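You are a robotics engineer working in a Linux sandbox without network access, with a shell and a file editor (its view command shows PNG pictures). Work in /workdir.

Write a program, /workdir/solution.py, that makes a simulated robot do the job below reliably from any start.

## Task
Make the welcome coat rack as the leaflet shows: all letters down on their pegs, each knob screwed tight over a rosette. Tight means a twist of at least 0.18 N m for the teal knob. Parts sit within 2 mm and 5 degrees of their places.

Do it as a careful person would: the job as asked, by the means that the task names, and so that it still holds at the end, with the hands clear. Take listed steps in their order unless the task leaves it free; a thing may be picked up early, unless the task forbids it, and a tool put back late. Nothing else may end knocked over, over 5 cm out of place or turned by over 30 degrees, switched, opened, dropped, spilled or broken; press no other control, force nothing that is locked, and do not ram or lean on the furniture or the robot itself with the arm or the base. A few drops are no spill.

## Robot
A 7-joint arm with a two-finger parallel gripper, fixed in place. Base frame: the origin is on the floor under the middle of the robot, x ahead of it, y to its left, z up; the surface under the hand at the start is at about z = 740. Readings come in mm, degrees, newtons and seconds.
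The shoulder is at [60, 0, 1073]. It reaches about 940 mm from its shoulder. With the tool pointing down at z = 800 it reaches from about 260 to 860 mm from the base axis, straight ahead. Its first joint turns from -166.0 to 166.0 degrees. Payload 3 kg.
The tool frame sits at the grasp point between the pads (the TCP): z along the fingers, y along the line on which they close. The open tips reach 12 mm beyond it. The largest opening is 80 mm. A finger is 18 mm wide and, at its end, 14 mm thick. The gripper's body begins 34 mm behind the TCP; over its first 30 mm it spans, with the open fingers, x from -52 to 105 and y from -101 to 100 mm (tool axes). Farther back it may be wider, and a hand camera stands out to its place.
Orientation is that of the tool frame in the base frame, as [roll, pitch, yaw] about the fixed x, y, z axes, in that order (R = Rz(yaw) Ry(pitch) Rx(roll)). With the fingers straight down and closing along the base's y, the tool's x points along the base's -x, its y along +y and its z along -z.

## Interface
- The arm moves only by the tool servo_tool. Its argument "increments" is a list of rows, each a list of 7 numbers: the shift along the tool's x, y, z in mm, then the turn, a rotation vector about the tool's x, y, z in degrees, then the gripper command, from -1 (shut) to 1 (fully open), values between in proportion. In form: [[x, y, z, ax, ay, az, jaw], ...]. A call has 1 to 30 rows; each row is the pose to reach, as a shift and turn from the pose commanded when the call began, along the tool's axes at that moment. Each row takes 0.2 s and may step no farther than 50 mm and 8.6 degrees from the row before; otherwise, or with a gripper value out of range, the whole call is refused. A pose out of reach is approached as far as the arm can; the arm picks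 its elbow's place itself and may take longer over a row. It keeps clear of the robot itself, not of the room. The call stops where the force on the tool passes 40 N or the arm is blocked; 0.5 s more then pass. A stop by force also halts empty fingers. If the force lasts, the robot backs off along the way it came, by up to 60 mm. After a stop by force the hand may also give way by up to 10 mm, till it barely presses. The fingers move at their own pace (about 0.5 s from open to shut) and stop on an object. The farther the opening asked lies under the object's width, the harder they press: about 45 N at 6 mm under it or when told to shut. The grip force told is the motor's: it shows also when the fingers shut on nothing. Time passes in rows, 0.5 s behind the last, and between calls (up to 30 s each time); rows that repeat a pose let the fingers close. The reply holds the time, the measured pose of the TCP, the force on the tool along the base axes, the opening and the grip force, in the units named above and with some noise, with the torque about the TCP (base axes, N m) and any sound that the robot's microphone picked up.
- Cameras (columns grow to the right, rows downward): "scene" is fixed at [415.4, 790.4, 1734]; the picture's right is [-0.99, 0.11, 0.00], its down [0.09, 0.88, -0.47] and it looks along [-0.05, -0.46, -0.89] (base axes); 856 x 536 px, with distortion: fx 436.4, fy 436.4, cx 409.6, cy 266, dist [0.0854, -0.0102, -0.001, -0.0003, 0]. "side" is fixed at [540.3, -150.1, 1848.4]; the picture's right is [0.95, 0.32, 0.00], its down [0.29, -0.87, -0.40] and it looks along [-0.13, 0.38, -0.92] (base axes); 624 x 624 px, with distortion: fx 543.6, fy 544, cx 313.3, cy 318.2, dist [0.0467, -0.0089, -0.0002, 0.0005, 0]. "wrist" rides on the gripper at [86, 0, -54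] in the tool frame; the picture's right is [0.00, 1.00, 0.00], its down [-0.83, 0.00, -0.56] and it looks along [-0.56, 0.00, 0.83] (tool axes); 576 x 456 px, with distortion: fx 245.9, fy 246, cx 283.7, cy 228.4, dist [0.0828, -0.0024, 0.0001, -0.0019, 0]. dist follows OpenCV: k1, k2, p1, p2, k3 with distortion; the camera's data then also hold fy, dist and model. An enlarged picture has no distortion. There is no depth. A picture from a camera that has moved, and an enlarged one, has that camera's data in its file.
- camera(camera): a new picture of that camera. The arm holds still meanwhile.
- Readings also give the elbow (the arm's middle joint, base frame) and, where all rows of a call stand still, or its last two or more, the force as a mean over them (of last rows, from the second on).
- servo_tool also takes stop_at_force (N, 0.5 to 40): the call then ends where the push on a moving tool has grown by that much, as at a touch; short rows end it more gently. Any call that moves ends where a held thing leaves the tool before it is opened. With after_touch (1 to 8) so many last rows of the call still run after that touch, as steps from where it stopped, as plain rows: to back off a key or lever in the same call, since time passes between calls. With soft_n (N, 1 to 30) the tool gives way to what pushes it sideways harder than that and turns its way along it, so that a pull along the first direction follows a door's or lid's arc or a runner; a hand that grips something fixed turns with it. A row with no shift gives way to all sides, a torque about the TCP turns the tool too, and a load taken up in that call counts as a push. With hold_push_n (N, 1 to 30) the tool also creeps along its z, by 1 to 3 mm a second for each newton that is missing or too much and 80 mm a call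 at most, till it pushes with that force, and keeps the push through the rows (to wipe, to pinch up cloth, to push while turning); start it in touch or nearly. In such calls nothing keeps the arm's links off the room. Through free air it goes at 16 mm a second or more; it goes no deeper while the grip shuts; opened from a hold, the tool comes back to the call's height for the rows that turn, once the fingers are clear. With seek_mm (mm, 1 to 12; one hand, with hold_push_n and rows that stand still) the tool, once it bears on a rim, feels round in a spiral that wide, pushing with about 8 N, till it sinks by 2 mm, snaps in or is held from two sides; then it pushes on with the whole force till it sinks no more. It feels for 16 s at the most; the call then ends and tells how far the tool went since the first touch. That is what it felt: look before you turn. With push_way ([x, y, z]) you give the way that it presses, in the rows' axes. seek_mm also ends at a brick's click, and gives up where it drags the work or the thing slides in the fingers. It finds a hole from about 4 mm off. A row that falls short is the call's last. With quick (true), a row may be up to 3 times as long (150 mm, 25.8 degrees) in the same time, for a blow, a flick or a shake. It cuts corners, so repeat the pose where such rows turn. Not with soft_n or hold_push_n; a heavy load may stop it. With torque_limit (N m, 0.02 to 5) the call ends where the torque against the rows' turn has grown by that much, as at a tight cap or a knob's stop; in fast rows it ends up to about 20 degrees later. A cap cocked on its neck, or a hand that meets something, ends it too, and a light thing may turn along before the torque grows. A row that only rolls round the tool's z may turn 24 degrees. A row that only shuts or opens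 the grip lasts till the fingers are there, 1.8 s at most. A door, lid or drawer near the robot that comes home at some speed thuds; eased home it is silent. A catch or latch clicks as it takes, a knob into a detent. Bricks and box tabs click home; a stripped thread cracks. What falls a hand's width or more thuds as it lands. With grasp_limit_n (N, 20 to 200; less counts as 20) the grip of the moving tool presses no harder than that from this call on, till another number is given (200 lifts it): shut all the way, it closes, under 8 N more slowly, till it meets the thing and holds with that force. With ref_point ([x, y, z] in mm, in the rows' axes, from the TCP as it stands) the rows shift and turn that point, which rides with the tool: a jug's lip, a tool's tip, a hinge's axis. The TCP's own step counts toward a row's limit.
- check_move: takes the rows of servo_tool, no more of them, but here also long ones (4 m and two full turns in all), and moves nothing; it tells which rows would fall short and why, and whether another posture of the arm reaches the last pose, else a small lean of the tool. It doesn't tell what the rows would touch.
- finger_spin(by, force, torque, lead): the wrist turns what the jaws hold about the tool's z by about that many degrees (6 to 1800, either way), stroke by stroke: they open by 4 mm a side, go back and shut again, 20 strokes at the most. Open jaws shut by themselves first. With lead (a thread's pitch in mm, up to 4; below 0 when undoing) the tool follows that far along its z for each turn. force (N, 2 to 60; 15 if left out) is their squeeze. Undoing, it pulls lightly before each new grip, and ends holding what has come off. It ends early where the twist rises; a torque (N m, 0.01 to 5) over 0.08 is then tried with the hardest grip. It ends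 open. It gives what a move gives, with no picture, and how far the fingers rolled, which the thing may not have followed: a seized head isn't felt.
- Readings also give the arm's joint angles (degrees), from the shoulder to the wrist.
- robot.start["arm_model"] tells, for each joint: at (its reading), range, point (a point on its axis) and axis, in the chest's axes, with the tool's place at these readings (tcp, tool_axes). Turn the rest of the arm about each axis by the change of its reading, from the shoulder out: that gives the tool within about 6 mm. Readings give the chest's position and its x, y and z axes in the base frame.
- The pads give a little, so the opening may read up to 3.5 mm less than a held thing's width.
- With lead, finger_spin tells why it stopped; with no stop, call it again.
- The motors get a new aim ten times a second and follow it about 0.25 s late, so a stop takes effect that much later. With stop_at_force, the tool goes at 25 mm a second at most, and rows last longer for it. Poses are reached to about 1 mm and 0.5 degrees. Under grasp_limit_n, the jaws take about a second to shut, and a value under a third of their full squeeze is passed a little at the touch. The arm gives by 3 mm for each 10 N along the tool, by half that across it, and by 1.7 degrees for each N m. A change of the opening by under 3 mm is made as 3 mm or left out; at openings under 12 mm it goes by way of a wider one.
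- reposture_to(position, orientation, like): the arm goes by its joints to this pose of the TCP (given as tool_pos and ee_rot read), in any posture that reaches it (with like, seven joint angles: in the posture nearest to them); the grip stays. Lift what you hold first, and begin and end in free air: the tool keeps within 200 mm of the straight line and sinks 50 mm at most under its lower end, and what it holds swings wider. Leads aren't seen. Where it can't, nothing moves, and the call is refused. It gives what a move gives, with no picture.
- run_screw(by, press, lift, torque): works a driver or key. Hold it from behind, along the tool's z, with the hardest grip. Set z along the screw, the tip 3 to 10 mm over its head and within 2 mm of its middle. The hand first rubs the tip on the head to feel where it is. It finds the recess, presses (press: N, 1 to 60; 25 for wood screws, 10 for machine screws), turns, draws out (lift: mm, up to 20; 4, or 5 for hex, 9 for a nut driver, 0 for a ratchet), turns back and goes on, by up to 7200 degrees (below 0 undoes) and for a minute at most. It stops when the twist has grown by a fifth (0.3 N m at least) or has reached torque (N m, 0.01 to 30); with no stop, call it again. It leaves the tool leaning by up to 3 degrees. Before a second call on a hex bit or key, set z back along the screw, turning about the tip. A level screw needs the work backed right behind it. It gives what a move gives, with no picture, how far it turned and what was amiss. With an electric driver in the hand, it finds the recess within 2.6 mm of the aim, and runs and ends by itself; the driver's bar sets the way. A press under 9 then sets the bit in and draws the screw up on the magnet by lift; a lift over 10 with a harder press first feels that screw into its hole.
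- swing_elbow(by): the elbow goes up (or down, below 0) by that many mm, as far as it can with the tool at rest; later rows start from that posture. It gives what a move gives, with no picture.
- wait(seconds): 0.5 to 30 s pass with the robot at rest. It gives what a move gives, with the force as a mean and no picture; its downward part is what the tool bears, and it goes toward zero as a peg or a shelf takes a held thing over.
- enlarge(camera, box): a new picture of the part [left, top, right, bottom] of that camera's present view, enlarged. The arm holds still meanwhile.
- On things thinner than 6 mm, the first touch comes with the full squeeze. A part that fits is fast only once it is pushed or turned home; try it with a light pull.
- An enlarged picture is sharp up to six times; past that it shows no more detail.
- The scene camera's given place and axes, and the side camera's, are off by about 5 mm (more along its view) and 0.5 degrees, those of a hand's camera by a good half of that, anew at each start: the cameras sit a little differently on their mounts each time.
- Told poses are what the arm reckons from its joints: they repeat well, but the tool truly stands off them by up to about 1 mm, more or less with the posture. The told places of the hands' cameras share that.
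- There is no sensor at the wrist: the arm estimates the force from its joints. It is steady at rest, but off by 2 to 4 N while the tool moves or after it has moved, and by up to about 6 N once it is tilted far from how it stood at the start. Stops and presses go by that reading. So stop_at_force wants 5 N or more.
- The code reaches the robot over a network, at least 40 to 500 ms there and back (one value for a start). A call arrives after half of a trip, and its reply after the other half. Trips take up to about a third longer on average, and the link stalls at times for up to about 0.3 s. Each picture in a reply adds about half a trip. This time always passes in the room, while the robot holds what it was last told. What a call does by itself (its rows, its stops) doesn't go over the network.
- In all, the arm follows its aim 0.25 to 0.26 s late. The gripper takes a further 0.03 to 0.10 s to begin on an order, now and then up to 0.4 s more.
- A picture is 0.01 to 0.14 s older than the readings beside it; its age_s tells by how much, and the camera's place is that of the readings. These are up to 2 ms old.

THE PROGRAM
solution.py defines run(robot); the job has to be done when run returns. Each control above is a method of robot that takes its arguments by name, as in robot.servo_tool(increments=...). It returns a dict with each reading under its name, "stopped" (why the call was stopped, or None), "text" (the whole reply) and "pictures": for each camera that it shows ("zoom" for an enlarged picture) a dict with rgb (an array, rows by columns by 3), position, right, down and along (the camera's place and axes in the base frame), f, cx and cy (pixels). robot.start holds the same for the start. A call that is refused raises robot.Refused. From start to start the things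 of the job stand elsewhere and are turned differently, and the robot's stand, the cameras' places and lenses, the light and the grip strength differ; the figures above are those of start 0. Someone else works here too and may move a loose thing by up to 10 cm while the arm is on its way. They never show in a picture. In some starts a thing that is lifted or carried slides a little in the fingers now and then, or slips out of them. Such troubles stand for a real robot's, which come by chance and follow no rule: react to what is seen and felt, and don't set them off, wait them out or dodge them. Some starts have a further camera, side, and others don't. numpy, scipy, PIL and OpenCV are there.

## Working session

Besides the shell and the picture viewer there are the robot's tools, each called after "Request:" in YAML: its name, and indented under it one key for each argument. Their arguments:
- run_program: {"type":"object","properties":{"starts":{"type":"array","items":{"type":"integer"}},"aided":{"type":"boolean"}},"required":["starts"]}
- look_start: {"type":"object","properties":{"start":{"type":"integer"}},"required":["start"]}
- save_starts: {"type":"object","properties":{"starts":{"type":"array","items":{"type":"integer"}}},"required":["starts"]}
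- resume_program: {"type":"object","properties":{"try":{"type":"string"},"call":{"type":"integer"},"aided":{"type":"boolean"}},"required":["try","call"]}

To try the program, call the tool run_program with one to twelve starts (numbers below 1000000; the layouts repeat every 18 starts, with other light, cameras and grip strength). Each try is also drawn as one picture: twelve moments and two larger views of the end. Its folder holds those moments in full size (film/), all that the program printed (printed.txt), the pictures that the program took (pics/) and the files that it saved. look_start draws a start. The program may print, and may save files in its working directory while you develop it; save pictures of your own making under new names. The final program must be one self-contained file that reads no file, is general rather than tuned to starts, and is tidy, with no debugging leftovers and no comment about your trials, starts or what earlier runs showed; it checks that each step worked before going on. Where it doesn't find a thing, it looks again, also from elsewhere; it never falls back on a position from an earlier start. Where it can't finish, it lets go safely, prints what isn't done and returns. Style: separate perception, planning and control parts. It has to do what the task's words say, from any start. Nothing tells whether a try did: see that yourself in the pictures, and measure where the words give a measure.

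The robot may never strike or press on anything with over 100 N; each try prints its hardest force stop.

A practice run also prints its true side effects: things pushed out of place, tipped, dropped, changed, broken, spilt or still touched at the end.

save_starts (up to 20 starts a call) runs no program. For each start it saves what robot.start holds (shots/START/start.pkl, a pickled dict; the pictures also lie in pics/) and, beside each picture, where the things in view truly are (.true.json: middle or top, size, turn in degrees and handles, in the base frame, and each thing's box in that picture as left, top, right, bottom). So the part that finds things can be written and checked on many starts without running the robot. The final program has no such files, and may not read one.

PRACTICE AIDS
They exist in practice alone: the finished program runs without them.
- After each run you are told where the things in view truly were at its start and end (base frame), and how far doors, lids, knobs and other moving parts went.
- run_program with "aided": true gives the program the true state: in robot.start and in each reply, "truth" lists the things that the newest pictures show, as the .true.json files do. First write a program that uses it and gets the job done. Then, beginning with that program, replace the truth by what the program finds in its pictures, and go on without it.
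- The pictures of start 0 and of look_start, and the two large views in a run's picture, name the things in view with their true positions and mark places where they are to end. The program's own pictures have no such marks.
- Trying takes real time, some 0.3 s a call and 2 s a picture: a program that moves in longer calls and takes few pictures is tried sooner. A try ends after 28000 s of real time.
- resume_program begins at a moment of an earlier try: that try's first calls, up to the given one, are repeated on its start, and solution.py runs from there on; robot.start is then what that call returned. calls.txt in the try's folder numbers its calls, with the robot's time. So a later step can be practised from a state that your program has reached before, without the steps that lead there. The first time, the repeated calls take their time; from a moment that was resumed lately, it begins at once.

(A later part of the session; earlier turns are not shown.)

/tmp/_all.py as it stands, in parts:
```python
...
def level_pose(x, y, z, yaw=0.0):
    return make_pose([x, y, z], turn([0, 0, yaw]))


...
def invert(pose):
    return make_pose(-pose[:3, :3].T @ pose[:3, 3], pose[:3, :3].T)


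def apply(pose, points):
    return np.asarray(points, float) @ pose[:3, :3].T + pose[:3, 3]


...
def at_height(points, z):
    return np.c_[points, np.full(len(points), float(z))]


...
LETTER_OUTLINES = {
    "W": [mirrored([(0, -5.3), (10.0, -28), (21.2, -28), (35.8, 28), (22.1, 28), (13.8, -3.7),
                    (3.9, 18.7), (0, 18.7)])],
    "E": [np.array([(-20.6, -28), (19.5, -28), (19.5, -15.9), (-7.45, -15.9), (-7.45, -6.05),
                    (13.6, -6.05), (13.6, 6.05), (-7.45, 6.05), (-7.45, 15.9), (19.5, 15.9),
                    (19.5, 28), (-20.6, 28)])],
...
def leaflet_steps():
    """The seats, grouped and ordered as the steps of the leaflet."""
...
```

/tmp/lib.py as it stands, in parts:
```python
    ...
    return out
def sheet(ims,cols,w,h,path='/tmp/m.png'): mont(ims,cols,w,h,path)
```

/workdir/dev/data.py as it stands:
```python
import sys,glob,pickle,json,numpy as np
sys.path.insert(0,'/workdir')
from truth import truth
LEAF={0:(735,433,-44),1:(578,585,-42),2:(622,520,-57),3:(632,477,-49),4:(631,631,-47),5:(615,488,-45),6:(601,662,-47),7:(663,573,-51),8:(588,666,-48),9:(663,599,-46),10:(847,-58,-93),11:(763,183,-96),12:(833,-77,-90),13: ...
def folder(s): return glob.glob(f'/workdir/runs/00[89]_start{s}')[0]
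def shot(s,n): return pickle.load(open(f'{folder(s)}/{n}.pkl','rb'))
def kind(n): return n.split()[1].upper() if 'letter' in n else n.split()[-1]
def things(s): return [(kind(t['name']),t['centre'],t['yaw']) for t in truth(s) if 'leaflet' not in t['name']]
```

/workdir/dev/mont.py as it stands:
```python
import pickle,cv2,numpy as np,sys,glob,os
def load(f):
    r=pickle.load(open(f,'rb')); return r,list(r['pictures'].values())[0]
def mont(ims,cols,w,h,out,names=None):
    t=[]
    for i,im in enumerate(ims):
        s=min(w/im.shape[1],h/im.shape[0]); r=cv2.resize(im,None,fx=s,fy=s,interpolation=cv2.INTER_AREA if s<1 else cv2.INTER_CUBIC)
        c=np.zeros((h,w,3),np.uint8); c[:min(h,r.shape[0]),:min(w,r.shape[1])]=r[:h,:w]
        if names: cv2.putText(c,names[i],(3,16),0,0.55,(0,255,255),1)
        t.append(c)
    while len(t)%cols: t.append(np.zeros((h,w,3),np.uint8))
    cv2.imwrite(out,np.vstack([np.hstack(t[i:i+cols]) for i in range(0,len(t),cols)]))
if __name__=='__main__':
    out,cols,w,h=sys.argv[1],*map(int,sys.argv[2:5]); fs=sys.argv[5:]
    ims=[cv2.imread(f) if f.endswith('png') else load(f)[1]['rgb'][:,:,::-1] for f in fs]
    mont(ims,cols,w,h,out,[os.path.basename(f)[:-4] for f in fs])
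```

Request:
run_program:
  starts: [141,142,143,144,145,146,147,148,149,150]

```text
start 141: the program ran to its end; ended at 1216 s after 396 calls; force stops 0; side effects: none; picture: runs/048_start141/film.png
truly, at the start (base frame, mm): blue plank middle [410.0, 394.0, 761.0], turned -42.0 degrees; wooden w letter middle [236.0, 656.0, 748.0], turned 103.0 degrees; wooden e letter middle [54.0, 497.0, 748.0], turned -137.0 degrees; wooden l letter middle [141.0, 577.0, 748.0], turned -95.0 degrees; wooden c letter middle [361.0, 827.0, 748.0], turned 133.0 degrees; wooden o letter middle [55.0, 633.0, 748.0], turned -41.0 degrees; wooden m letter middle [323.0, 735.0, 748.0], turned -136.0 degrees; wooden e letter middle [141.0, 717.0, 748.0], turned 130.0 degrees; gilt rosette middle [611.0, 128.0, 745.0], turned 8.0 degrees; gilt rosette middle [736.0, 158.0, 745.0], turned 63.0 degrees; gilt rosette middle [455.0, 125.0, 745.0], turned -152.0 degrees; teal knob middle [596.0, 32.0, 758.0], turned -87.0 degrees; teal knob middle [507.0, 55.0, 758.0], turned 126.0 degrees; teal knob middle [787.0, 233.0, 758.0], turned 26.0 degrees; coat rack leaflet middle [584.0, 559.0, 873.0], turned -46.0 degrees
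truly, at the end (base frame, mm): blue plank middle [408.0, 393.0, 761.0], turned -42.0 degrees; wooden w letter middle [307.0, 532.0, 770.0], turned -41.0 degrees; wooden e letter middle [355.0, 489.0, 770.0], turned -42.0 degrees; wooden l letter middle [392.0, 456.0, 770.0], turned -42.0 degrees; wooden c letter middle [431.0, 421.0, 770.0], turned -42.0 degrees; wooden o letter middle [475.0, 382.0, 770.0], turned -42.0 degrees; wooden m letter middle [524.0, 337.0, 770.0], turned -42.0 degrees; wooden e letter middle [569.0, 297.0, 770.0], turned -42.0 degrees; gilt rosette middle [382.0, 363.0, 767.0], turned 48.0 degrees; gilt rosette middle [274.0, 460.0, 767.0], turned 169.0 degrees; gilt rosette middle [489.0, 266.0, 767.0], turned -131.0 degrees; teal knob middle [274.0, 460.0, 790.0], turned -32.0 degrees; teal knob middle [489.0, 266.0, 790.0], turned 150.0 degrees; teal knob middle [382.0, 363.0, 790.0], turned 46.0 degrees; coat rack leaflet middle [584.0, 559.0, 873.0], turned -46.0 degrees
The coat rack is finished.

start 142: the program ran to its end; ended at 1161 s after 403 calls; force stops 0; side effects: none; picture: runs/048_start142/film.png
truly, at the start (base frame, mm): blue plank middle [470.0, 374.0, 761.0], turned -40.0 degrees; wooden w letter middle [287.0, 633.0, 748.0], turned 122.0 degrees; wooden e letter middle [192.0, 536.0, 748.0], turned 147.0 degrees; wooden l letter middle [99.0, 565.0, 748.0], turned 89.0 degrees; wooden c letter middle [230.0, 732.0, 748.0], turned -9.0 degrees; wooden o letter middle [46.0, 631.0, 748.0], turned -37.0 degrees; wooden m letter middle [284.0, 808.0, 748.0], turned -127.0 degrees; wooden e letter middle [421.0, 761.0, 748.0], turned 9.0 degrees; gilt rosette middle [677.0, -8.0,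 745.0], turned -19.0 degrees; gilt rosette middle [660.0, 84.0, 745.0], turned 120.0 degrees; gilt rosette middle [808.0, 258.0, 745.0], turned -146.0 degrees; teal knob middle [456.0, 163.0, 758.0], turned 174.0 degrees; teal knob middle [775.0, 340.0, 758.0], turned 3.0 degrees; teal knob middle [767.0, 101.0, 758.0], turned 51.0 degrees; coat rack leaflet middle [605.0, 552.0, 873.0], turned -47.0 degrees
truly, at the end (base frame, mm): blue plank middle [470.0, 371.0, 761.0], turned -40.0 degrees; wooden w letter middle [364.0, 508.0, 770.0], turned -40.0 degrees; wooden e letter middle [414.0, 466.0, 770.0], turned -40.0 degrees; wooden l letter middle [451.0, 435.0, 770.0], turned -39.0 degrees; wooden c letter middle [491.0, 401.0, 770.0], turned -40.0 degrees; wooden o letter middle [536.0, 363.0, 770.0], turned -40.0 degrees; wooden m letter middle [588.0, 320.0, 770.0], turned -40.0 degrees; wooden e letter middle [634.0, 282.0, 770.0], turned -40.0 degrees; gilt rosette middle [444.0, 341.0, 767.0], turned 50.0 degrees; gilt rosette middle [332.0, 433.0, 767.0], turned -130.0 degrees; gilt rosette middle [555.0, 248.0, 767.0], turned -130.0 degrees; teal knob middle [444.0, 341.0, 790.0], turned -164.0 degrees; teal knob middle [555.0, 248.0, 790.0], turned -124.0 degrees; teal knob middle [333.0, 434.0, 790.0], turned 134.0 degrees; coat rack leaflet middle [605.0, 552.0, 873.0], turned -47.0 degrees
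The coat rack is finished.

start 143: the program ran to its end; ended at 1357 s after 527 calls; force stops 0; side effects: none; picture: runs/048_start143/film.png
truly, at the start (base frame, mm): blue plank middle [459.0, 389.0, 761.0], turned -45.0 degrees; wooden w letter middle [367.0, 710.0, 748.0], turned -42.0 degrees; wooden e letter middle [64.0, 577.0, 748.0], turned 162.0 degrees; wooden l letter middle [228.0, 591.0, 748.0], turned -173.0 degrees; wooden c letter middle [454.0, 598.0, 748.0], turned 37.0 degrees; wooden o letter middle [153.0, 511.0, 748.0], turned 13.0 degrees; wooden m letter middle [271.0, 379.0, 748.0], turned 74.0 degrees; wooden e letter middle [113.0, 665.0, 748.0], turned 129.0 degrees; gilt rosette middle [383.0, 278.0, 745.0], turned -1.0 degrees; gilt rosette middle [694.0, 229.0, 745.0], turned 146.0 degrees; gilt rosette middle [902.0, 195.0, 745.0], turned 115.0 degrees; teal knob middle [483.0, 174.0, 758.0], turned 36.0 degrees; teal knob middle [799.0, 241.0, 758.0], turned -113.0 degrees; teal knob middle [744.0, 73.0, 758.0], turned 151.0 degrees
truly, at the end (base frame, mm): blue plank middle [457.0, 388.0, 761.0], turned -45.0 degrees; wooden w letter middle [365.0, 533.0, 770.0], turned -45.0 degrees; wooden e letter middle [411.0, 487.0, 770.0], turned -45.0 degrees; wooden l letter middle [445.0, 452.0, 770.0], turned -45.0 degrees; wooden c letter middle [482.0, 415.0, 770.0], turned -45.0 degrees; wooden o letter middle [523.0, 373.0, 770.0], turned -45.0 degrees; wooden m letter middle [570.0, 325.0, 770.0], turned -45.0 degrees; wooden e letter middle [613.0, 283.0, 770.0], turned -45.0 degrees; gilt rosette middle [429.0, 359.0, 767.0], turned -15.0 degrees; gilt rosette middle [327.0, 462.0, 767.0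], turned -105.0 degrees; gilt rosette middle [532.0, 256.0, 767.0], turned -15.0 degrees; teal knob middle [531.0, 257.0, 790.0], turned 59.0 degrees; teal knob middle [327.0, 463.0, 790.0], turned -113.0 degrees; teal knob middle [429.0, 360.0, 790.0], turned 144.0 degrees; coat rack leaflet middle [723.0, 536.0, 873.0], turned -44.0 degrees
The coat rack is finished.

start 144: the program ran to its end; ended at 1242 s after 433 calls; force stops 0; side effects: none; picture: runs/048_start144/film.png
truly, at the start (base frame, mm): blue plank middle [539.0, 233.0, 761.0], turned -46.0 degrees; wooden w letter middle [303.0, 451.0, 748.0], turned -145.0 degrees; wooden e letter middle [268.0, 285.0, 748.0], turned -66.0 degrees; wooden l letter middle [145.0, 416.0, 748.0], turned 177.0 degrees; wooden c letter middle [487.0, 605.0, 748.0], turned -171.0 degrees; wooden o letter middle [191.0, 491.0, 748.0], turned -34.0 degrees; wooden m letter middle [468.0, 733.0, 748.0], turned -65.0 degrees; wooden e letter middle [313.0, 619.0, 748.0], turned -48.0 degrees; gilt rosette middle [573.0, 7.0, 745.0], turned -103.0 degrees; gilt rosette middle [804.0, 66.0, 745.0], turned 119.0 degrees; gilt rosette middle [632.0, -79.0, 745.0], turned 172.0 degrees; teal knob middle [883.0, 38.0, 758.0], turned 143.0 degrees; teal knob middle [695.0, -12.0, 758.0], turned -174.0 degrees; teal knob middle [876.0, -37.0, 758.0], turned 138.0 degrees
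truly, at the end (base frame, mm): blue plank middle [539.0, 233.0, 761.0], turned -46.0 degrees; wooden w letter middle [449.0, 379.0, 770.0], turned -46.0 degrees; wooden e letter middle [692.0, 125.0, 770.0], turned -46.0 degrees; wooden l letter middle [527.0, 298.0, 770.0], turned -46.0 degrees; wooden c letter middle [564.0, 260.0, 770.0], turned -46.0 degrees; wooden o letter middle [605.0, 217.0, 770.0], turned -46.0 degrees; wooden m letter middle [651.0, 169.0, 770.0], turned -46.0 degrees; wooden e letter middle [494.0, 333.0, 770.0], turned -46.0 degrees; gilt rosette middle [611.0, 100.0, 767.0], turned -107.0 degrees; gilt rosette middle [510.0, 205.0, 767.0], turned 134.0 degrees; gilt rosette middle [410.0, 309.0, 767.0], turned 134.0 degrees; teal knob middle [611.0, 101.0, 790.0], turned 135.0 degrees; teal knob middle [410.0, 310.0, 790.0], turned -156.0 degrees; teal knob middle [510.0, 205.0, 790.0], turned -170.0 degrees; coat rack leaflet middle [735.0, 432.0, 873.0], turned -44.0 degrees
The coat rack is finished.

start 145: the program ran to its end; ended at 1155 s after 397 calls; force stops 0; side effects: none; picture: runs/048_start145/film.png
truly, at the start (base frame, mm): blue plank middle [434.0, 430.0, 761.0], turned -46.0 degrees; wooden w letter middle [33.0, 654.0, 748.0], turned 59.0 degrees; wooden e letter middle [152.0, 504.0, 748.0], turned -74.0 degrees; wooden l letter middle [299.0, 710.0, 748.0], turned -26.0 degrees; wooden c letter middle [143.0, 736.0, 748.0], turned 32.0 degrees; wooden o letter middle [334.0, 332.0, 748.0], turned 134.0 degrees; wooden m letter middle [125.0, 589.0, 748.0], turned -39.0 degrees; wooden e letter middle [398.0, 786.0, 748.0], turned -85.0 degrees; gilt rosette middle [585.0,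 123.0, 745.0], turned 163.0 degrees; gilt rosette middle [445.0, 220.0, 745.0], turned -140.0 degrees; gilt rosette middle [647.0, 73.0, 745.0], turned -126.0 degrees; teal knob middle [743.0, 328.0, 758.0], turned -114.0 degrees; teal knob middle [623.0, 210.0, 758.0], turned -166.0 degrees; teal knob middle [700.0, 184.0, 758.0], turned -100.0 degrees
truly, at the end (base frame, mm): blue plank middle [432.0, 429.0, 761.0], turned -46.0 degrees; wooden w letter middle [342.0, 575.0, 770.0], turned -46.0 degrees; wooden e letter middle [387.0, 528.0, 770.0], turned -46.0 degrees; wooden l letter middle [420.0, 494.0, 770.0], turned -46.0 degrees; wooden c letter middle [457.0, 456.0, 770.0], turned -46.0 degrees; wooden o letter middle [497.0, 413.0, 770.0], turned 134.0 degrees; wooden m letter middle [544.0, 365.0, 770.0], turned -46.0 degrees; wooden e letter middle [586.0, 322.0, 770.0], turned -46.0 degrees; gilt rosette middle [303.0, 506.0, 767.0], turned 104.0 degrees; gilt rosette middle [504.0, 297.0, 767.0], turned -136.0 degrees; gilt rosette middle [404.0, 401.0, 767.0], turned -46.0 degrees; teal knob middle [504.0, 296.0, 790.0], turned -63.0 degrees; teal knob middle [404.0, 401.0, 790.0], turned -141.0 degrees; teal knob middle [303.0, 506.0, 790.0], turned -74.0 degrees; coat rack leaflet middle [578.0, 585.0, 873.0], turned -42.0 degrees
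The coat rack is finished.

start 146: the program ran to its end; ended at 1324 s after 414 calls; force stops 0; side effects: none; picture: runs/048_start146/film.png
truly, at the start (base frame, mm): blue plank middle [365.0, 378.0, 761.0], turned -46.0 degrees; wooden w letter middle [237.0, 671.0, 748.0], turned -47.0 degrees; wooden e letter middle [39.0, 592.0, 748.0], turned -72.0 degrees; wooden l letter middle [283.0, 835.0, 748.0], turned -78.0 degrees; wooden c letter middle [132.0, 723.0, 748.0], turned 68.0 degrees; wooden o letter middle [126.0, 558.0, 748.0], turned -141.0 degrees; wooden m letter middle [358.0, 770.0, 748.0], turned 171.0 degrees; wooden e letter middle [322.0, 640.0, 748.0], turned -16.0 degrees; gilt rosette middle [563.0, 163.0, 745.0], turned -30.0 degrees; gilt rosette middle [442.0, 86.0, 745.0], turned -96.0 degrees; gilt rosette middle [588.0, 78.0, 745.0], turned 48.0 degrees; teal knob middle [580.0, -11.0, 758.0], turned -132.0 degrees; teal knob middle [770.0, 199.0, 758.0], turned 18.0 degrees; teal knob middle [662.0, 118.0, 758.0], turned -96.0 degrees; coat rack leaflet middle [622.0, 520.0, 873.0], turned -57.0 degrees
truly, at the end (base frame, mm): blue plank middle [363.0, 375.0, 761.0], turned -46.0 degrees; wooden w letter middle [273.0, 521.0, 770.0], turned -46.0 degrees; wooden e letter middle [318.0, 474.0, 770.0], turned -46.0 degrees; wooden l letter middle [351.0, 439.0, 770.0], turned -46.0 degrees; wooden c letter middle [388.0, 401.0, 770.0], turned -46.0 degrees; wooden o letter middle [429.0, 359.0, 770.0], turned 134.0 degrees; wooden m letter middle [475.0, 310.0, 770.0], turned -46.0 degrees; wooden e letter middle [516.0, 267.0, 770.0], turned -46.0 degrees; gilt rosette middle [334.0, 347.0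, 767.0], turned -16.0 degrees; gilt rosette middle [434.0, 242.0, 767.0], turned -76.0 degrees; gilt rosette middle [234.0, 451.0, 767.0], turned 164.0 degrees; teal knob middle [334.0, 347.0, 790.0], turned -85.0 degrees; teal knob middle [435.0, 242.0, 790.0], turned 28.0 degrees; teal knob middle [234.0, 452.0, 790.0], turned -48.0 degrees; coat rack leaflet middle [622.0, 520.0, 873.0], turned -57.0 degrees
The coat rack is finished.

start 147: the program ran to its end; ended at 1324 s after 470 calls; force stops 0; side effects: none; picture: runs/048_start147/film.png
truly, at the start (base frame, mm): blue plank middle [459.0, 318.0, 761.0], turned -45.0 degrees; wooden w letter middle [357.0, 792.0, 748.0], turned -93.0 degrees; wooden e letter middle [143.0, 548.0, 748.0], turned -13.0 degrees; wooden l letter middle [210.0, 512.0, 748.0], turned 143.0 degrees; wooden c letter middle [369.0, 678.0, 748.0], turned 130.0 degrees; wooden o letter middle [260.0, 293.0, 748.0], turned 133.0 degrees; wooden m letter middle [206.0, 383.0, 748.0], turned -54.0 degrees; wooden e letter middle [304.0, 574.0, 748.0], turned 135.0 degrees; gilt rosette middle [680.0, 43.0, 745.0], turned 52.0 degrees; gilt rosette middle [886.0, 145.0, 745.0], turned -143.0 degrees; gilt rosette middle [732.0, 143.0, 745.0], turned 14.0 degrees; teal knob middle [599.0, 31.0, 758.0], turned -157.0 degrees; teal knob middle [505.0, 64.0, 758.0], turned -123.0 degrees; teal knob middle [807.0, 241.0, 758.0], turned -80.0 degrees; coat rack leaflet middle [631.0, 477.0, 873.0], turned -49.0 degrees
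truly, at the end (base frame, mm): blue plank middle [458.0, 316.0, 761.0], turned -45.0 degrees; wooden w letter middle [364.0, 460.0, 770.0], turned -45.0 degrees; wooden e letter middle [411.0, 414.0, 770.0], turned -45.0 degrees; wooden l letter middle [445.0, 380.0, 770.0], turned -45.0 degrees; wooden c letter middle [482.0, 343.0, 770.0], turned -44.0 degrees; wooden o letter middle [524.0, 302.0, 770.0], turned 135.0 degrees; wooden m letter middle [572.0, 255.0, 770.0], turned -45.0 degrees; wooden e letter middle [614.0, 212.0, 770.0], turned -45.0 degrees; gilt rosette middle [327.0, 389.0, 767.0], turned 165.0 degrees; gilt rosette middle [533.0, 185.0, 767.0], turned -104.0 degrees; gilt rosette middle [430.0, 287.0, 767.0], turned 15.0 degrees; teal knob middle [327.0, 390.0, 790.0], turned -102.0 degrees; teal knob middle [430.0, 288.0, 790.0], turned -101.0 degrees; teal knob middle [533.0, 186.0, 790.0], turned -149.0 degrees; coat rack leaflet middle [631.0, 477.0, 873.0], turned -49.0 degrees
The coat rack is finished.

start 148: the program ran to its end; ended at 1267 s after 402 calls; force stops 0; side effects: none; picture: runs/048_start148/film.png
truly, at the start (base frame, mm): blue plank middle [459.0, 389.0, 761.0], turned -45.0 degrees; wooden w letter middle [212.0, 437.0, 748.0], turned -30.0 degrees; wooden e letter middle [124.0, 646.0, 748.0], turned 159.0 degrees; wooden l letter middle [169.0, 518.0, 748.0], turned -153.0 degrees; wooden c letter middle [200.0, 608.0, 748.0], turned 162.0 degrees; wooden o letter middle [271.0, 781.0, 748.0], turned -49.0 degrees; wooden m letter middle [452.0, 576.0, 748.0], turned -137.0 degrees; wooden e letter middle [349.0, 670.0, 748.0], turned -35.0 degrees; gilt rosette middle [727.0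, 63.0, 745.0], turned -119.0 degrees; gilt rosette middle [832.0, 216.0, 745.0], turned -33.0 degrees; gilt rosette middle [487.0, 161.0, 745.0], turned 168.0 degrees; teal knob middle [811.0, 295.0, 758.0], turned -12.0 degrees; teal knob middle [663.0, 100.0, 758.0], turned -105.0 degrees; teal knob middle [628.0, 419.0, 758.0], turned 104.0 degrees
truly, at the end (base frame, mm): blue plank middle [459.0, 388.0, 761.0], turned -45.0 degrees; wooden w letter middle [366.0, 534.0, 770.0], turned -45.0 degrees; wooden e letter middle [614.0, 283.0, 770.0], turned -45.0 degrees; wooden l letter middle [446.0, 453.0, 770.0], turned -45.0 degrees; wooden c letter middle [483.0, 416.0, 770.0], turned -45.0 degrees; wooden o letter middle [524.0, 374.0, 770.0], turned -45.0 degrees; wooden m letter middle [571.0, 326.0, 770.0], turned -45.0 degrees; wooden e letter middle [412.0, 487.0, 770.0], turned -45.0 degrees; gilt rosette middle [328.0, 464.0, 767.0], turned -16.0 degrees; gilt rosette middle [532.0, 257.0, 767.0], turned -16.0 degrees; gilt rosette middle [431.0, 360.0, 767.0], turned -165.0 degrees; teal knob middle [532.0, 257.0, 790.0], turned -24.0 degrees; teal knob middle [430.0, 360.0, 790.0], turned -89.0 degrees; teal knob middle [328.0, 463.0, 790.0], turned 129.0 degrees; coat rack leaflet middle [631.0, 631.0, 873.0], turned -47.0 degrees
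The coat rack is finished.

start 149: the program ran to its end; ended at 1243 s after 454 calls; force stops 0; side effects: none; picture: runs/048_start149/film.png
truly, at the start (base frame, mm): blue plank middle [434.0, 376.0, 761.0], turned -44.0 degrees; wooden w letter middle [213.0, 664.0, 748.0], turned 179.0 degrees; wooden e letter middle [7.0, 575.0, 748.0], turned -119.0 degrees; wooden l letter middle [224.0, 365.0, 748.0], turned 149.0 degrees; wooden c letter middle [102.0, 617.0, 748.0], turned 58.0 degrees; wooden o letter middle [247.0, 820.0, 748.0], turned -174.0 degrees; wooden m letter middle [392.0, 751.0, 748.0], turned 71.0 degrees; wooden e letter middle [135.0, 712.0, 748.0], turned 126.0 degrees; gilt rosette middle [312.0, 291.0, 745.0], turned -45.0 degrees; gilt rosette middle [787.0, 257.0, 745.0], turned -96.0 degrees; gilt rosette middle [480.0, 138.0, 745.0], turned 109.0 degrees; teal knob middle [632.0, 62.0, 758.0], turned 107.0 degrees; teal knob middle [551.0, 98.0, 758.0], turned 84.0 degrees; teal knob middle [413.0, 199.0, 758.0], turned 59.0 degrees; coat rack leaflet middle [615.0, 488.0, 873.0], turned -45.0 degrees
truly, at the end (base frame, mm): blue plank middle [436.0, 378.0, 761.0], turned -43.0 degrees; wooden w letter middle [337.0, 519.0, 770.0], turned -43.0 degrees; wooden e letter middle [384.0, 475.0, 770.0], turned -43.0 degrees; wooden l letter middle [420.0, 442.0, 770.0], turned -43.0 degrees; wooden c letter middle [458.0, 406.0, 770.0], turned -43.0 degrees; wooden o letter middle [501.0, 367.0, 770.0], turned 137.0 degrees; wooden m letter middle [551.0, 321.0, 770.0], turned -43.0 degrees; wooden e letter middle [595.0, 280.0, 770.0], turned -42.0 degrees; gilt rosette middle [408.0, 349.0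, 767.0], turned -43.0 degrees; gilt rosette middle [515.0, 251.0, 767.0], turned -163.0 degrees; gilt rosette middle [302.0, 448.0, 767.0], turned 167.0 degrees; teal knob middle [408.0, 349.0, 790.0], turned 159.0 degrees; teal knob middle [302.0, 448.0, 790.0], turned 140.0 degrees; teal knob middle [515.0, 250.0, 790.0], turned 50.0 degrees; coat rack leaflet middle [615.0, 488.0, 873.0], turned -45.0 degrees
The coat rack is finished.

start 150: the program ran to its end; ended at 1175 s after 387 calls; force stops 0; side effects: none; picture: runs/048_start150/film.png
truly, at the start (base frame, mm): blue plank middle [420.0, 480.0, 761.0], turned -52.0 degrees; wooden w letter middle [310.0, 338.0, 748.0], turned 32.0 degrees; wooden e letter middle [27.0, 673.0, 748.0], turned -107.0 degrees; wooden l letter middle [138.0, 544.0, 748.0], turned -134.0 degrees; wooden c letter middle [253.0, 797.0, 748.0], turned 51.0 degrees; wooden o letter middle [177.0, 846.0, 748.0], turned -74.0 degrees; wooden m letter middle [175.0, 685.0, 748.0], turned 31.0 degrees; wooden e letter middle [117.0, 752.0, 748.0], turned -77.0 degrees; gilt rosette middle [635.0, 250.0, 745.0], turned 109.0 degrees; gilt rosette middle [561.0, 173.0, 745.0], turned 88.0 degrees; gilt rosette middle [693.0, 306.0, 745.0], turned -165.0 degrees; teal knob middle [599.0, 106.0, 758.0], turned 158.0 degrees; teal knob middle [795.0, 279.0, 758.0], turned 139.0 degrees; teal knob middle [717.0, 398.0, 758.0], turned -178.0 degrees
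truly, at the end (base frame, mm): blue plank middle [420.0, 478.0, 761.0], turned -52.0 degrees; wooden w letter middle [345.0, 633.0, 770.0], turned -52.0 degrees; wooden e letter middle [561.0, 355.0, 770.0], turned -52.0 degrees; wooden l letter middle [415.0, 544.0, 770.0], turned -52.0 degrees; wooden c letter middle [447.0, 502.0, 770.0], turned -52.0 degrees; wooden o letter middle [483.0, 455.0, 770.0], turned -52.0 degrees; wooden m letter middle [524.0, 402.0, 770.0], turned -52.0 degrees; wooden e letter middle [385.0, 582.0, 770.0], turned -52.0 degrees; gilt rosette middle [388.0, 453.0, 767.0], turned 128.0 degrees; gilt rosette middle [477.0, 338.0, 767.0], turned 128.0 degrees; gilt rosette middle [299.0, 568.0, 767.0], turned 158.0 degrees; teal knob middle [299.0, 568.0, 790.0], turned -130.0 degrees; teal knob middle [477.0, 339.0, 790.0], turned 154.0 degrees; teal knob middle [388.0, 454.0, 790.0], turned 163.0 degrees; coat rack leaflet middle [601.0, 662.0, 873.0], turned -47.0 degrees
The coat rack is finished.
```

```bash
cd /workdir/dev; cat > t_end.py <<'EOF'
from lib import *
# true end poses of run 048: plank, W E L C O M E (x, y, yaw), rosettes and knobs (x, y)
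R={141:((408,393,-42),[(307,532,-41),(355,489,-42),(392,456,-42),(431,421,-42),(475,382,-42),(524,337,-42),(569,297,-42)],[(382,363),(274,460),(489,266),(274,460),(489,266),(382,363)]),
142:((470,371,-40),[(364,508,-40),(414,466,-40),(451,435,-39),(491,401,-40),(536,363,-40),(588,320,-40),(634,282,-40)],[(444,341),(332,433),(555,248),(444,341),(555,248),(333,434)]),
143:((457,388,-45),[(365,533,-45),(411,487,-45),(445,452,-45),(482,415,-45),(523,373,-45),(570,325,-45),(613,283,-45)],[(429,359),(327,462),(532,256),(531,257),(327,463),(429,360)]),
144:((539,233,-46),[(449,379,-46),(494,333,-46),(527,298,-46),(564,260,-46),(605,217,-46),(651,169,-46),(692,125,-46)],[(611,100),(510,205),(410,309),(611,101),(410,310),(510,205)]),
145:((432,429,-46),[(342,575,-46),(387,528,-46),(420,494,-46),(457,456,-46),(497,413,134),(544,365,-46),(586,322,-46)],[(303,506),(504,297),(404,401),(504,296),(404,401),(303,506)]),
146:((363,375,-46),[(273,521,-46),(318,474,-46),(351,439,-46),(388,401,-46),(429,359,134),(475,310,-46),(516,267,-46)],[(334,347),(434,242),(234,451),(334,347),(435,242),(234,452)]),
147:((458,316,-45),[(364,460,-45),(411,414,-45),(445,380,-45),(482,343,-44),(524,302,135),(572,255,-45),(614,212,-45)],[(327,389),(533,185),(430,287),(327,390),(430,288),(533,186)]),
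148:((459,388,-45),[(366,534,-45),(412,487,-45),(446,453,-45),(483,416,-45),(524,374,-45),(571,326,-45),(614,283,-45)],[(328,464),(532,257),(431,360),(532,257),(430,360),(328,463)]),
149:((436,378,-43),[(337,519,-43),(384,475,-43),(420,442,-43),(458,406,-43),(501,367,137),(551,321,-43),(595,280,-42)],[(408,349),(515,251),(302,448),(408,349),(302,448),(515,250)]),
150:((420,478,-52),[(345,633,-52),(385,582,-52),(415,544,-52),(447,502,-52),(483,455,-52),(524,402,-52),(561,355,-52)],[(388,453),(477,338),(299,568),(299,568),(477,339),(388,454)])}
seats=[s for st in leaflet_steps() for s in st]
mid=lambda k:(lambda c:(c.min(0)+c.max(0))/2)(np.vstack(LETTER_OUTLINES[k]))
want=np.array([np.add(s.place[:2],mid(s.kind)) for s in seats[:7]]); studs=np.array([s.place[:2] for s in seats[7:10]])
for s,(pl,ls,rs) in R.items():
    def errs(v):
        T=invert(level_pose(pl[0]+v[0],pl[1]+v[1],0,pl[2]+v[2])); a=apply(T,at_height(np.array(ls)[:,:2],0))[:,:2]; b=apply(T,at_height(np.array(rs,float),0))[:,:2]
        return np.r_[np.linalg.norm(a-want,axis=1),np.linalg.norm(b[:,None]-studs,axis=2).min(1)]
    e=errs(least_squares(errs,np.zeros(3),bounds=(-.5,.5)).x)
    calls=[l.split()[-1] for l in open(f'/workdir/runs/048_start{s}/calls.txt')]
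    txt=' '.join(c[:3] for c in calls); surveys=txt.count(' '.join(['rep wai cam']*6))
    print(s,'worst place %.1f mm'%e.max(),'worst turn',max(abs((l[2]-pl[2]+90)%180-90) for l in ls),'surveys',surveys,'spins',calls.count('finger_spin'),'pictures',calls.count('camera'))
EOF
python3 t_end.py; python3 - <<'EOF'
import cv2,glob
from mont import mont
ims=[]
for s in range(141,151):
    im=cv2.imread(sorted(glob.glob(f'/workdir/runs/048_start{s}/film/*.png'))[-1]); cv2.putText(im,str(s),(5,60),0,1.2,(0,255,255),2); ims.append(im)
print(im.shape); mont(ims,3,520,325,'/tmp/m.png')
EOF
```

```text
141 worst place 1.1 mm worst turn 1 surveys 1 spins 15 pictures 58
142 worst place 1.6 mm worst turn 1 surveys 1 spins 15 pictures 58
143 worst place 1.7 mm worst turn 0 surveys 4 spins 15 pictures 86
144 worst place 1.1 mm worst turn 0 surveys 2 spins 14 pictures 65
145 worst place 1.2 mm worst turn 0 surveys 2 spins 15 pictures 61
146 worst place 1.2 mm worst turn 0 surveys 1 spins 15 pictures 61
147 worst place 1.4 mm worst turn 1 surveys 1 spins 15 pictures 65
148 worst place 1.3 mm worst turn 0 surveys 1 spins 14 pictures 58
149 worst place 1.3 mm worst turn 1 surveys 2 spins 14 pictures 66
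150 worst place 0.8 mm worst turn 0 surveys 1 spins 14 pictures 58
(400, 640, 3)
```

View /tmp/m.png

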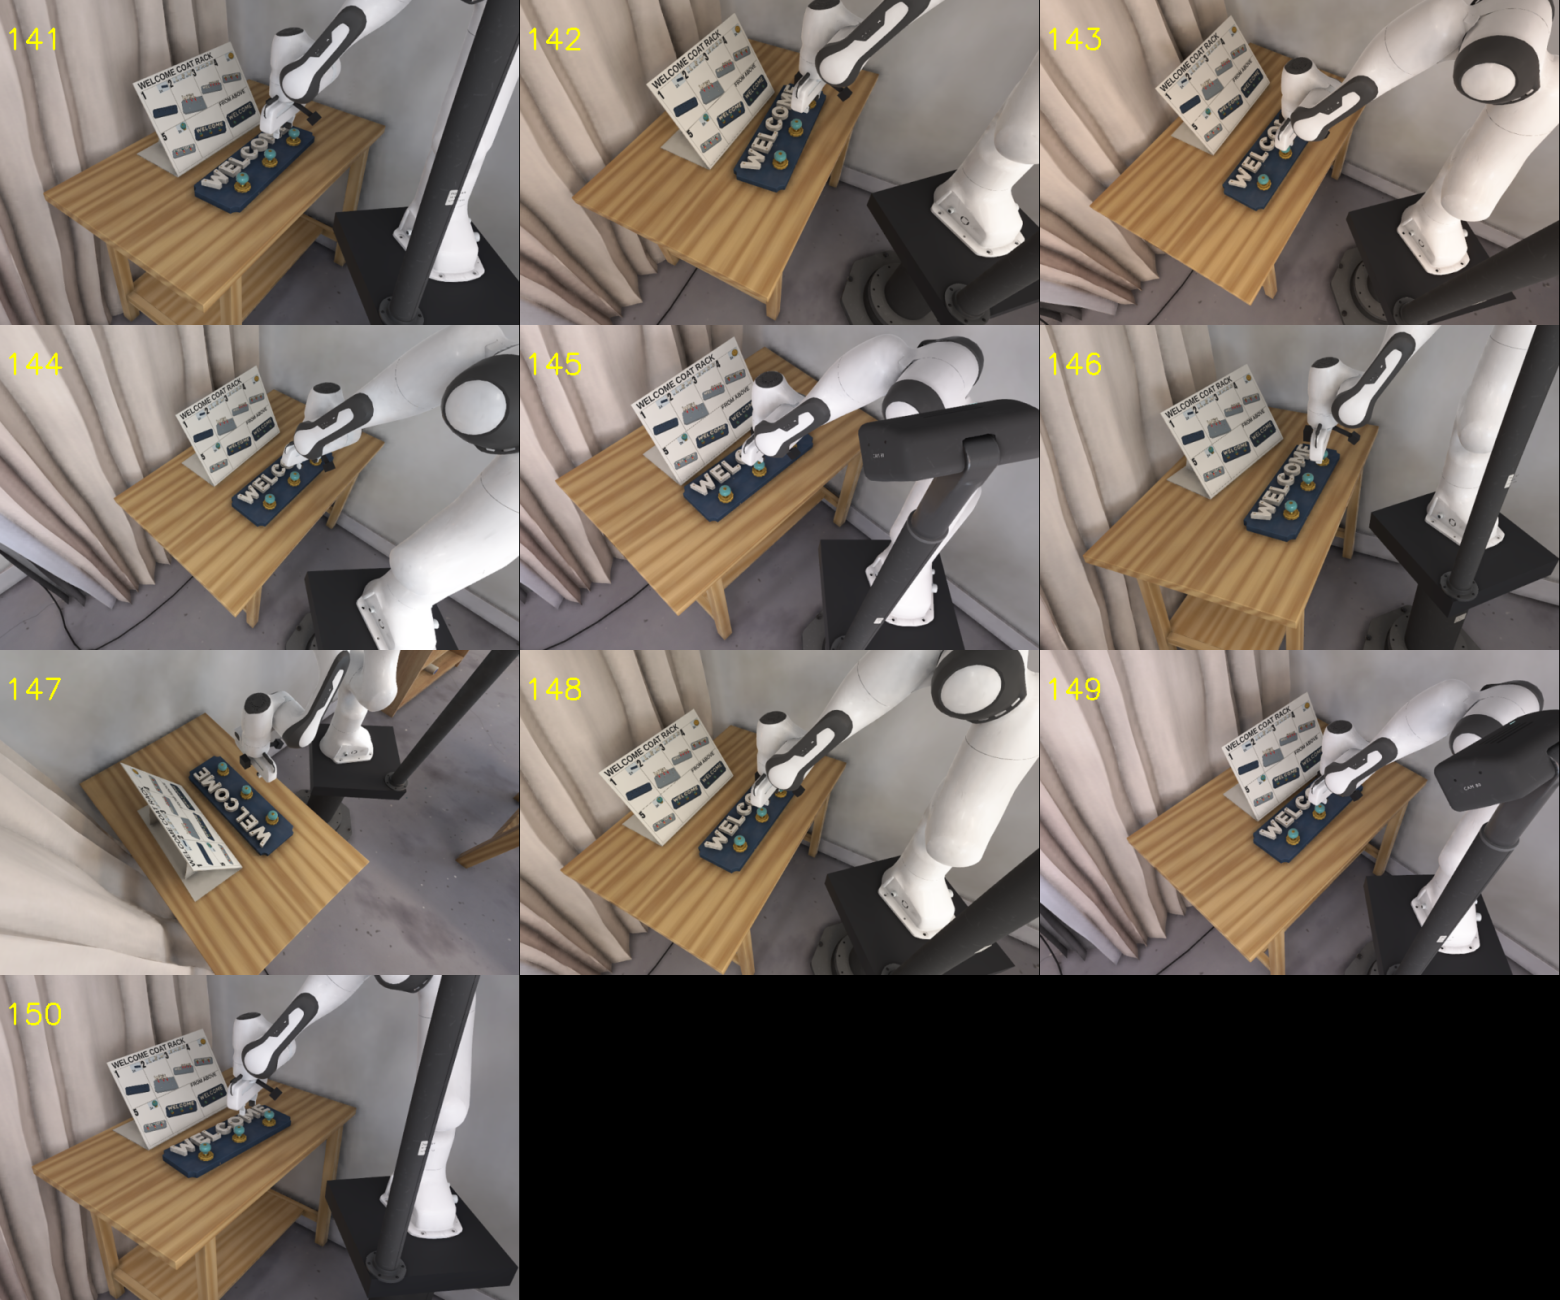

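```bash
cd /workdir/dev; cat > t_why2.py <<'EOF'
import sys,glob,cv2
from mont import mont
ims=[]
for run in sys.argv[1:]:
    calls=[l.split()[-1][:3] for l in open(f'/workdir/runs/{run}/calls.txt')]
    cams=[i for i,c in enumerate(calls) if c=='cam']; fs=[f for f in sorted(glob.glob(f'/workdir/runs/{run}/pics/*.png')) if '/000_' not in f]
    starts=[i for i in range(len(calls)) if calls[i:i+18]==['rep','wai','cam']*6 and calls[i-3:i]!=['rep','wai','cam']][1:]
    print(run,starts)
    for i in starts:
        k=max(j for j,c in enumerate(cams) if c<i)
        for j in (k-2,k-1,k,k+1,k+7):
            j=min(j,len(fs)-1); im=cv2.imread(fs[j]); cv2.putText(im,f'{run[-3:]} #{cams[j]+1}',(5,35),0,1.2,(0,255,255),3); ims.append(im)
mont(ims,5,320,254,'/tmp/m.png')
EOF
python3 t_why2.py 048_start143 048_start144 048_start145 048_start149
```

```text
048_start143 [114, 212, 407]
048_start144 [381]
048_start145 [194]
048_start149 [99]
```

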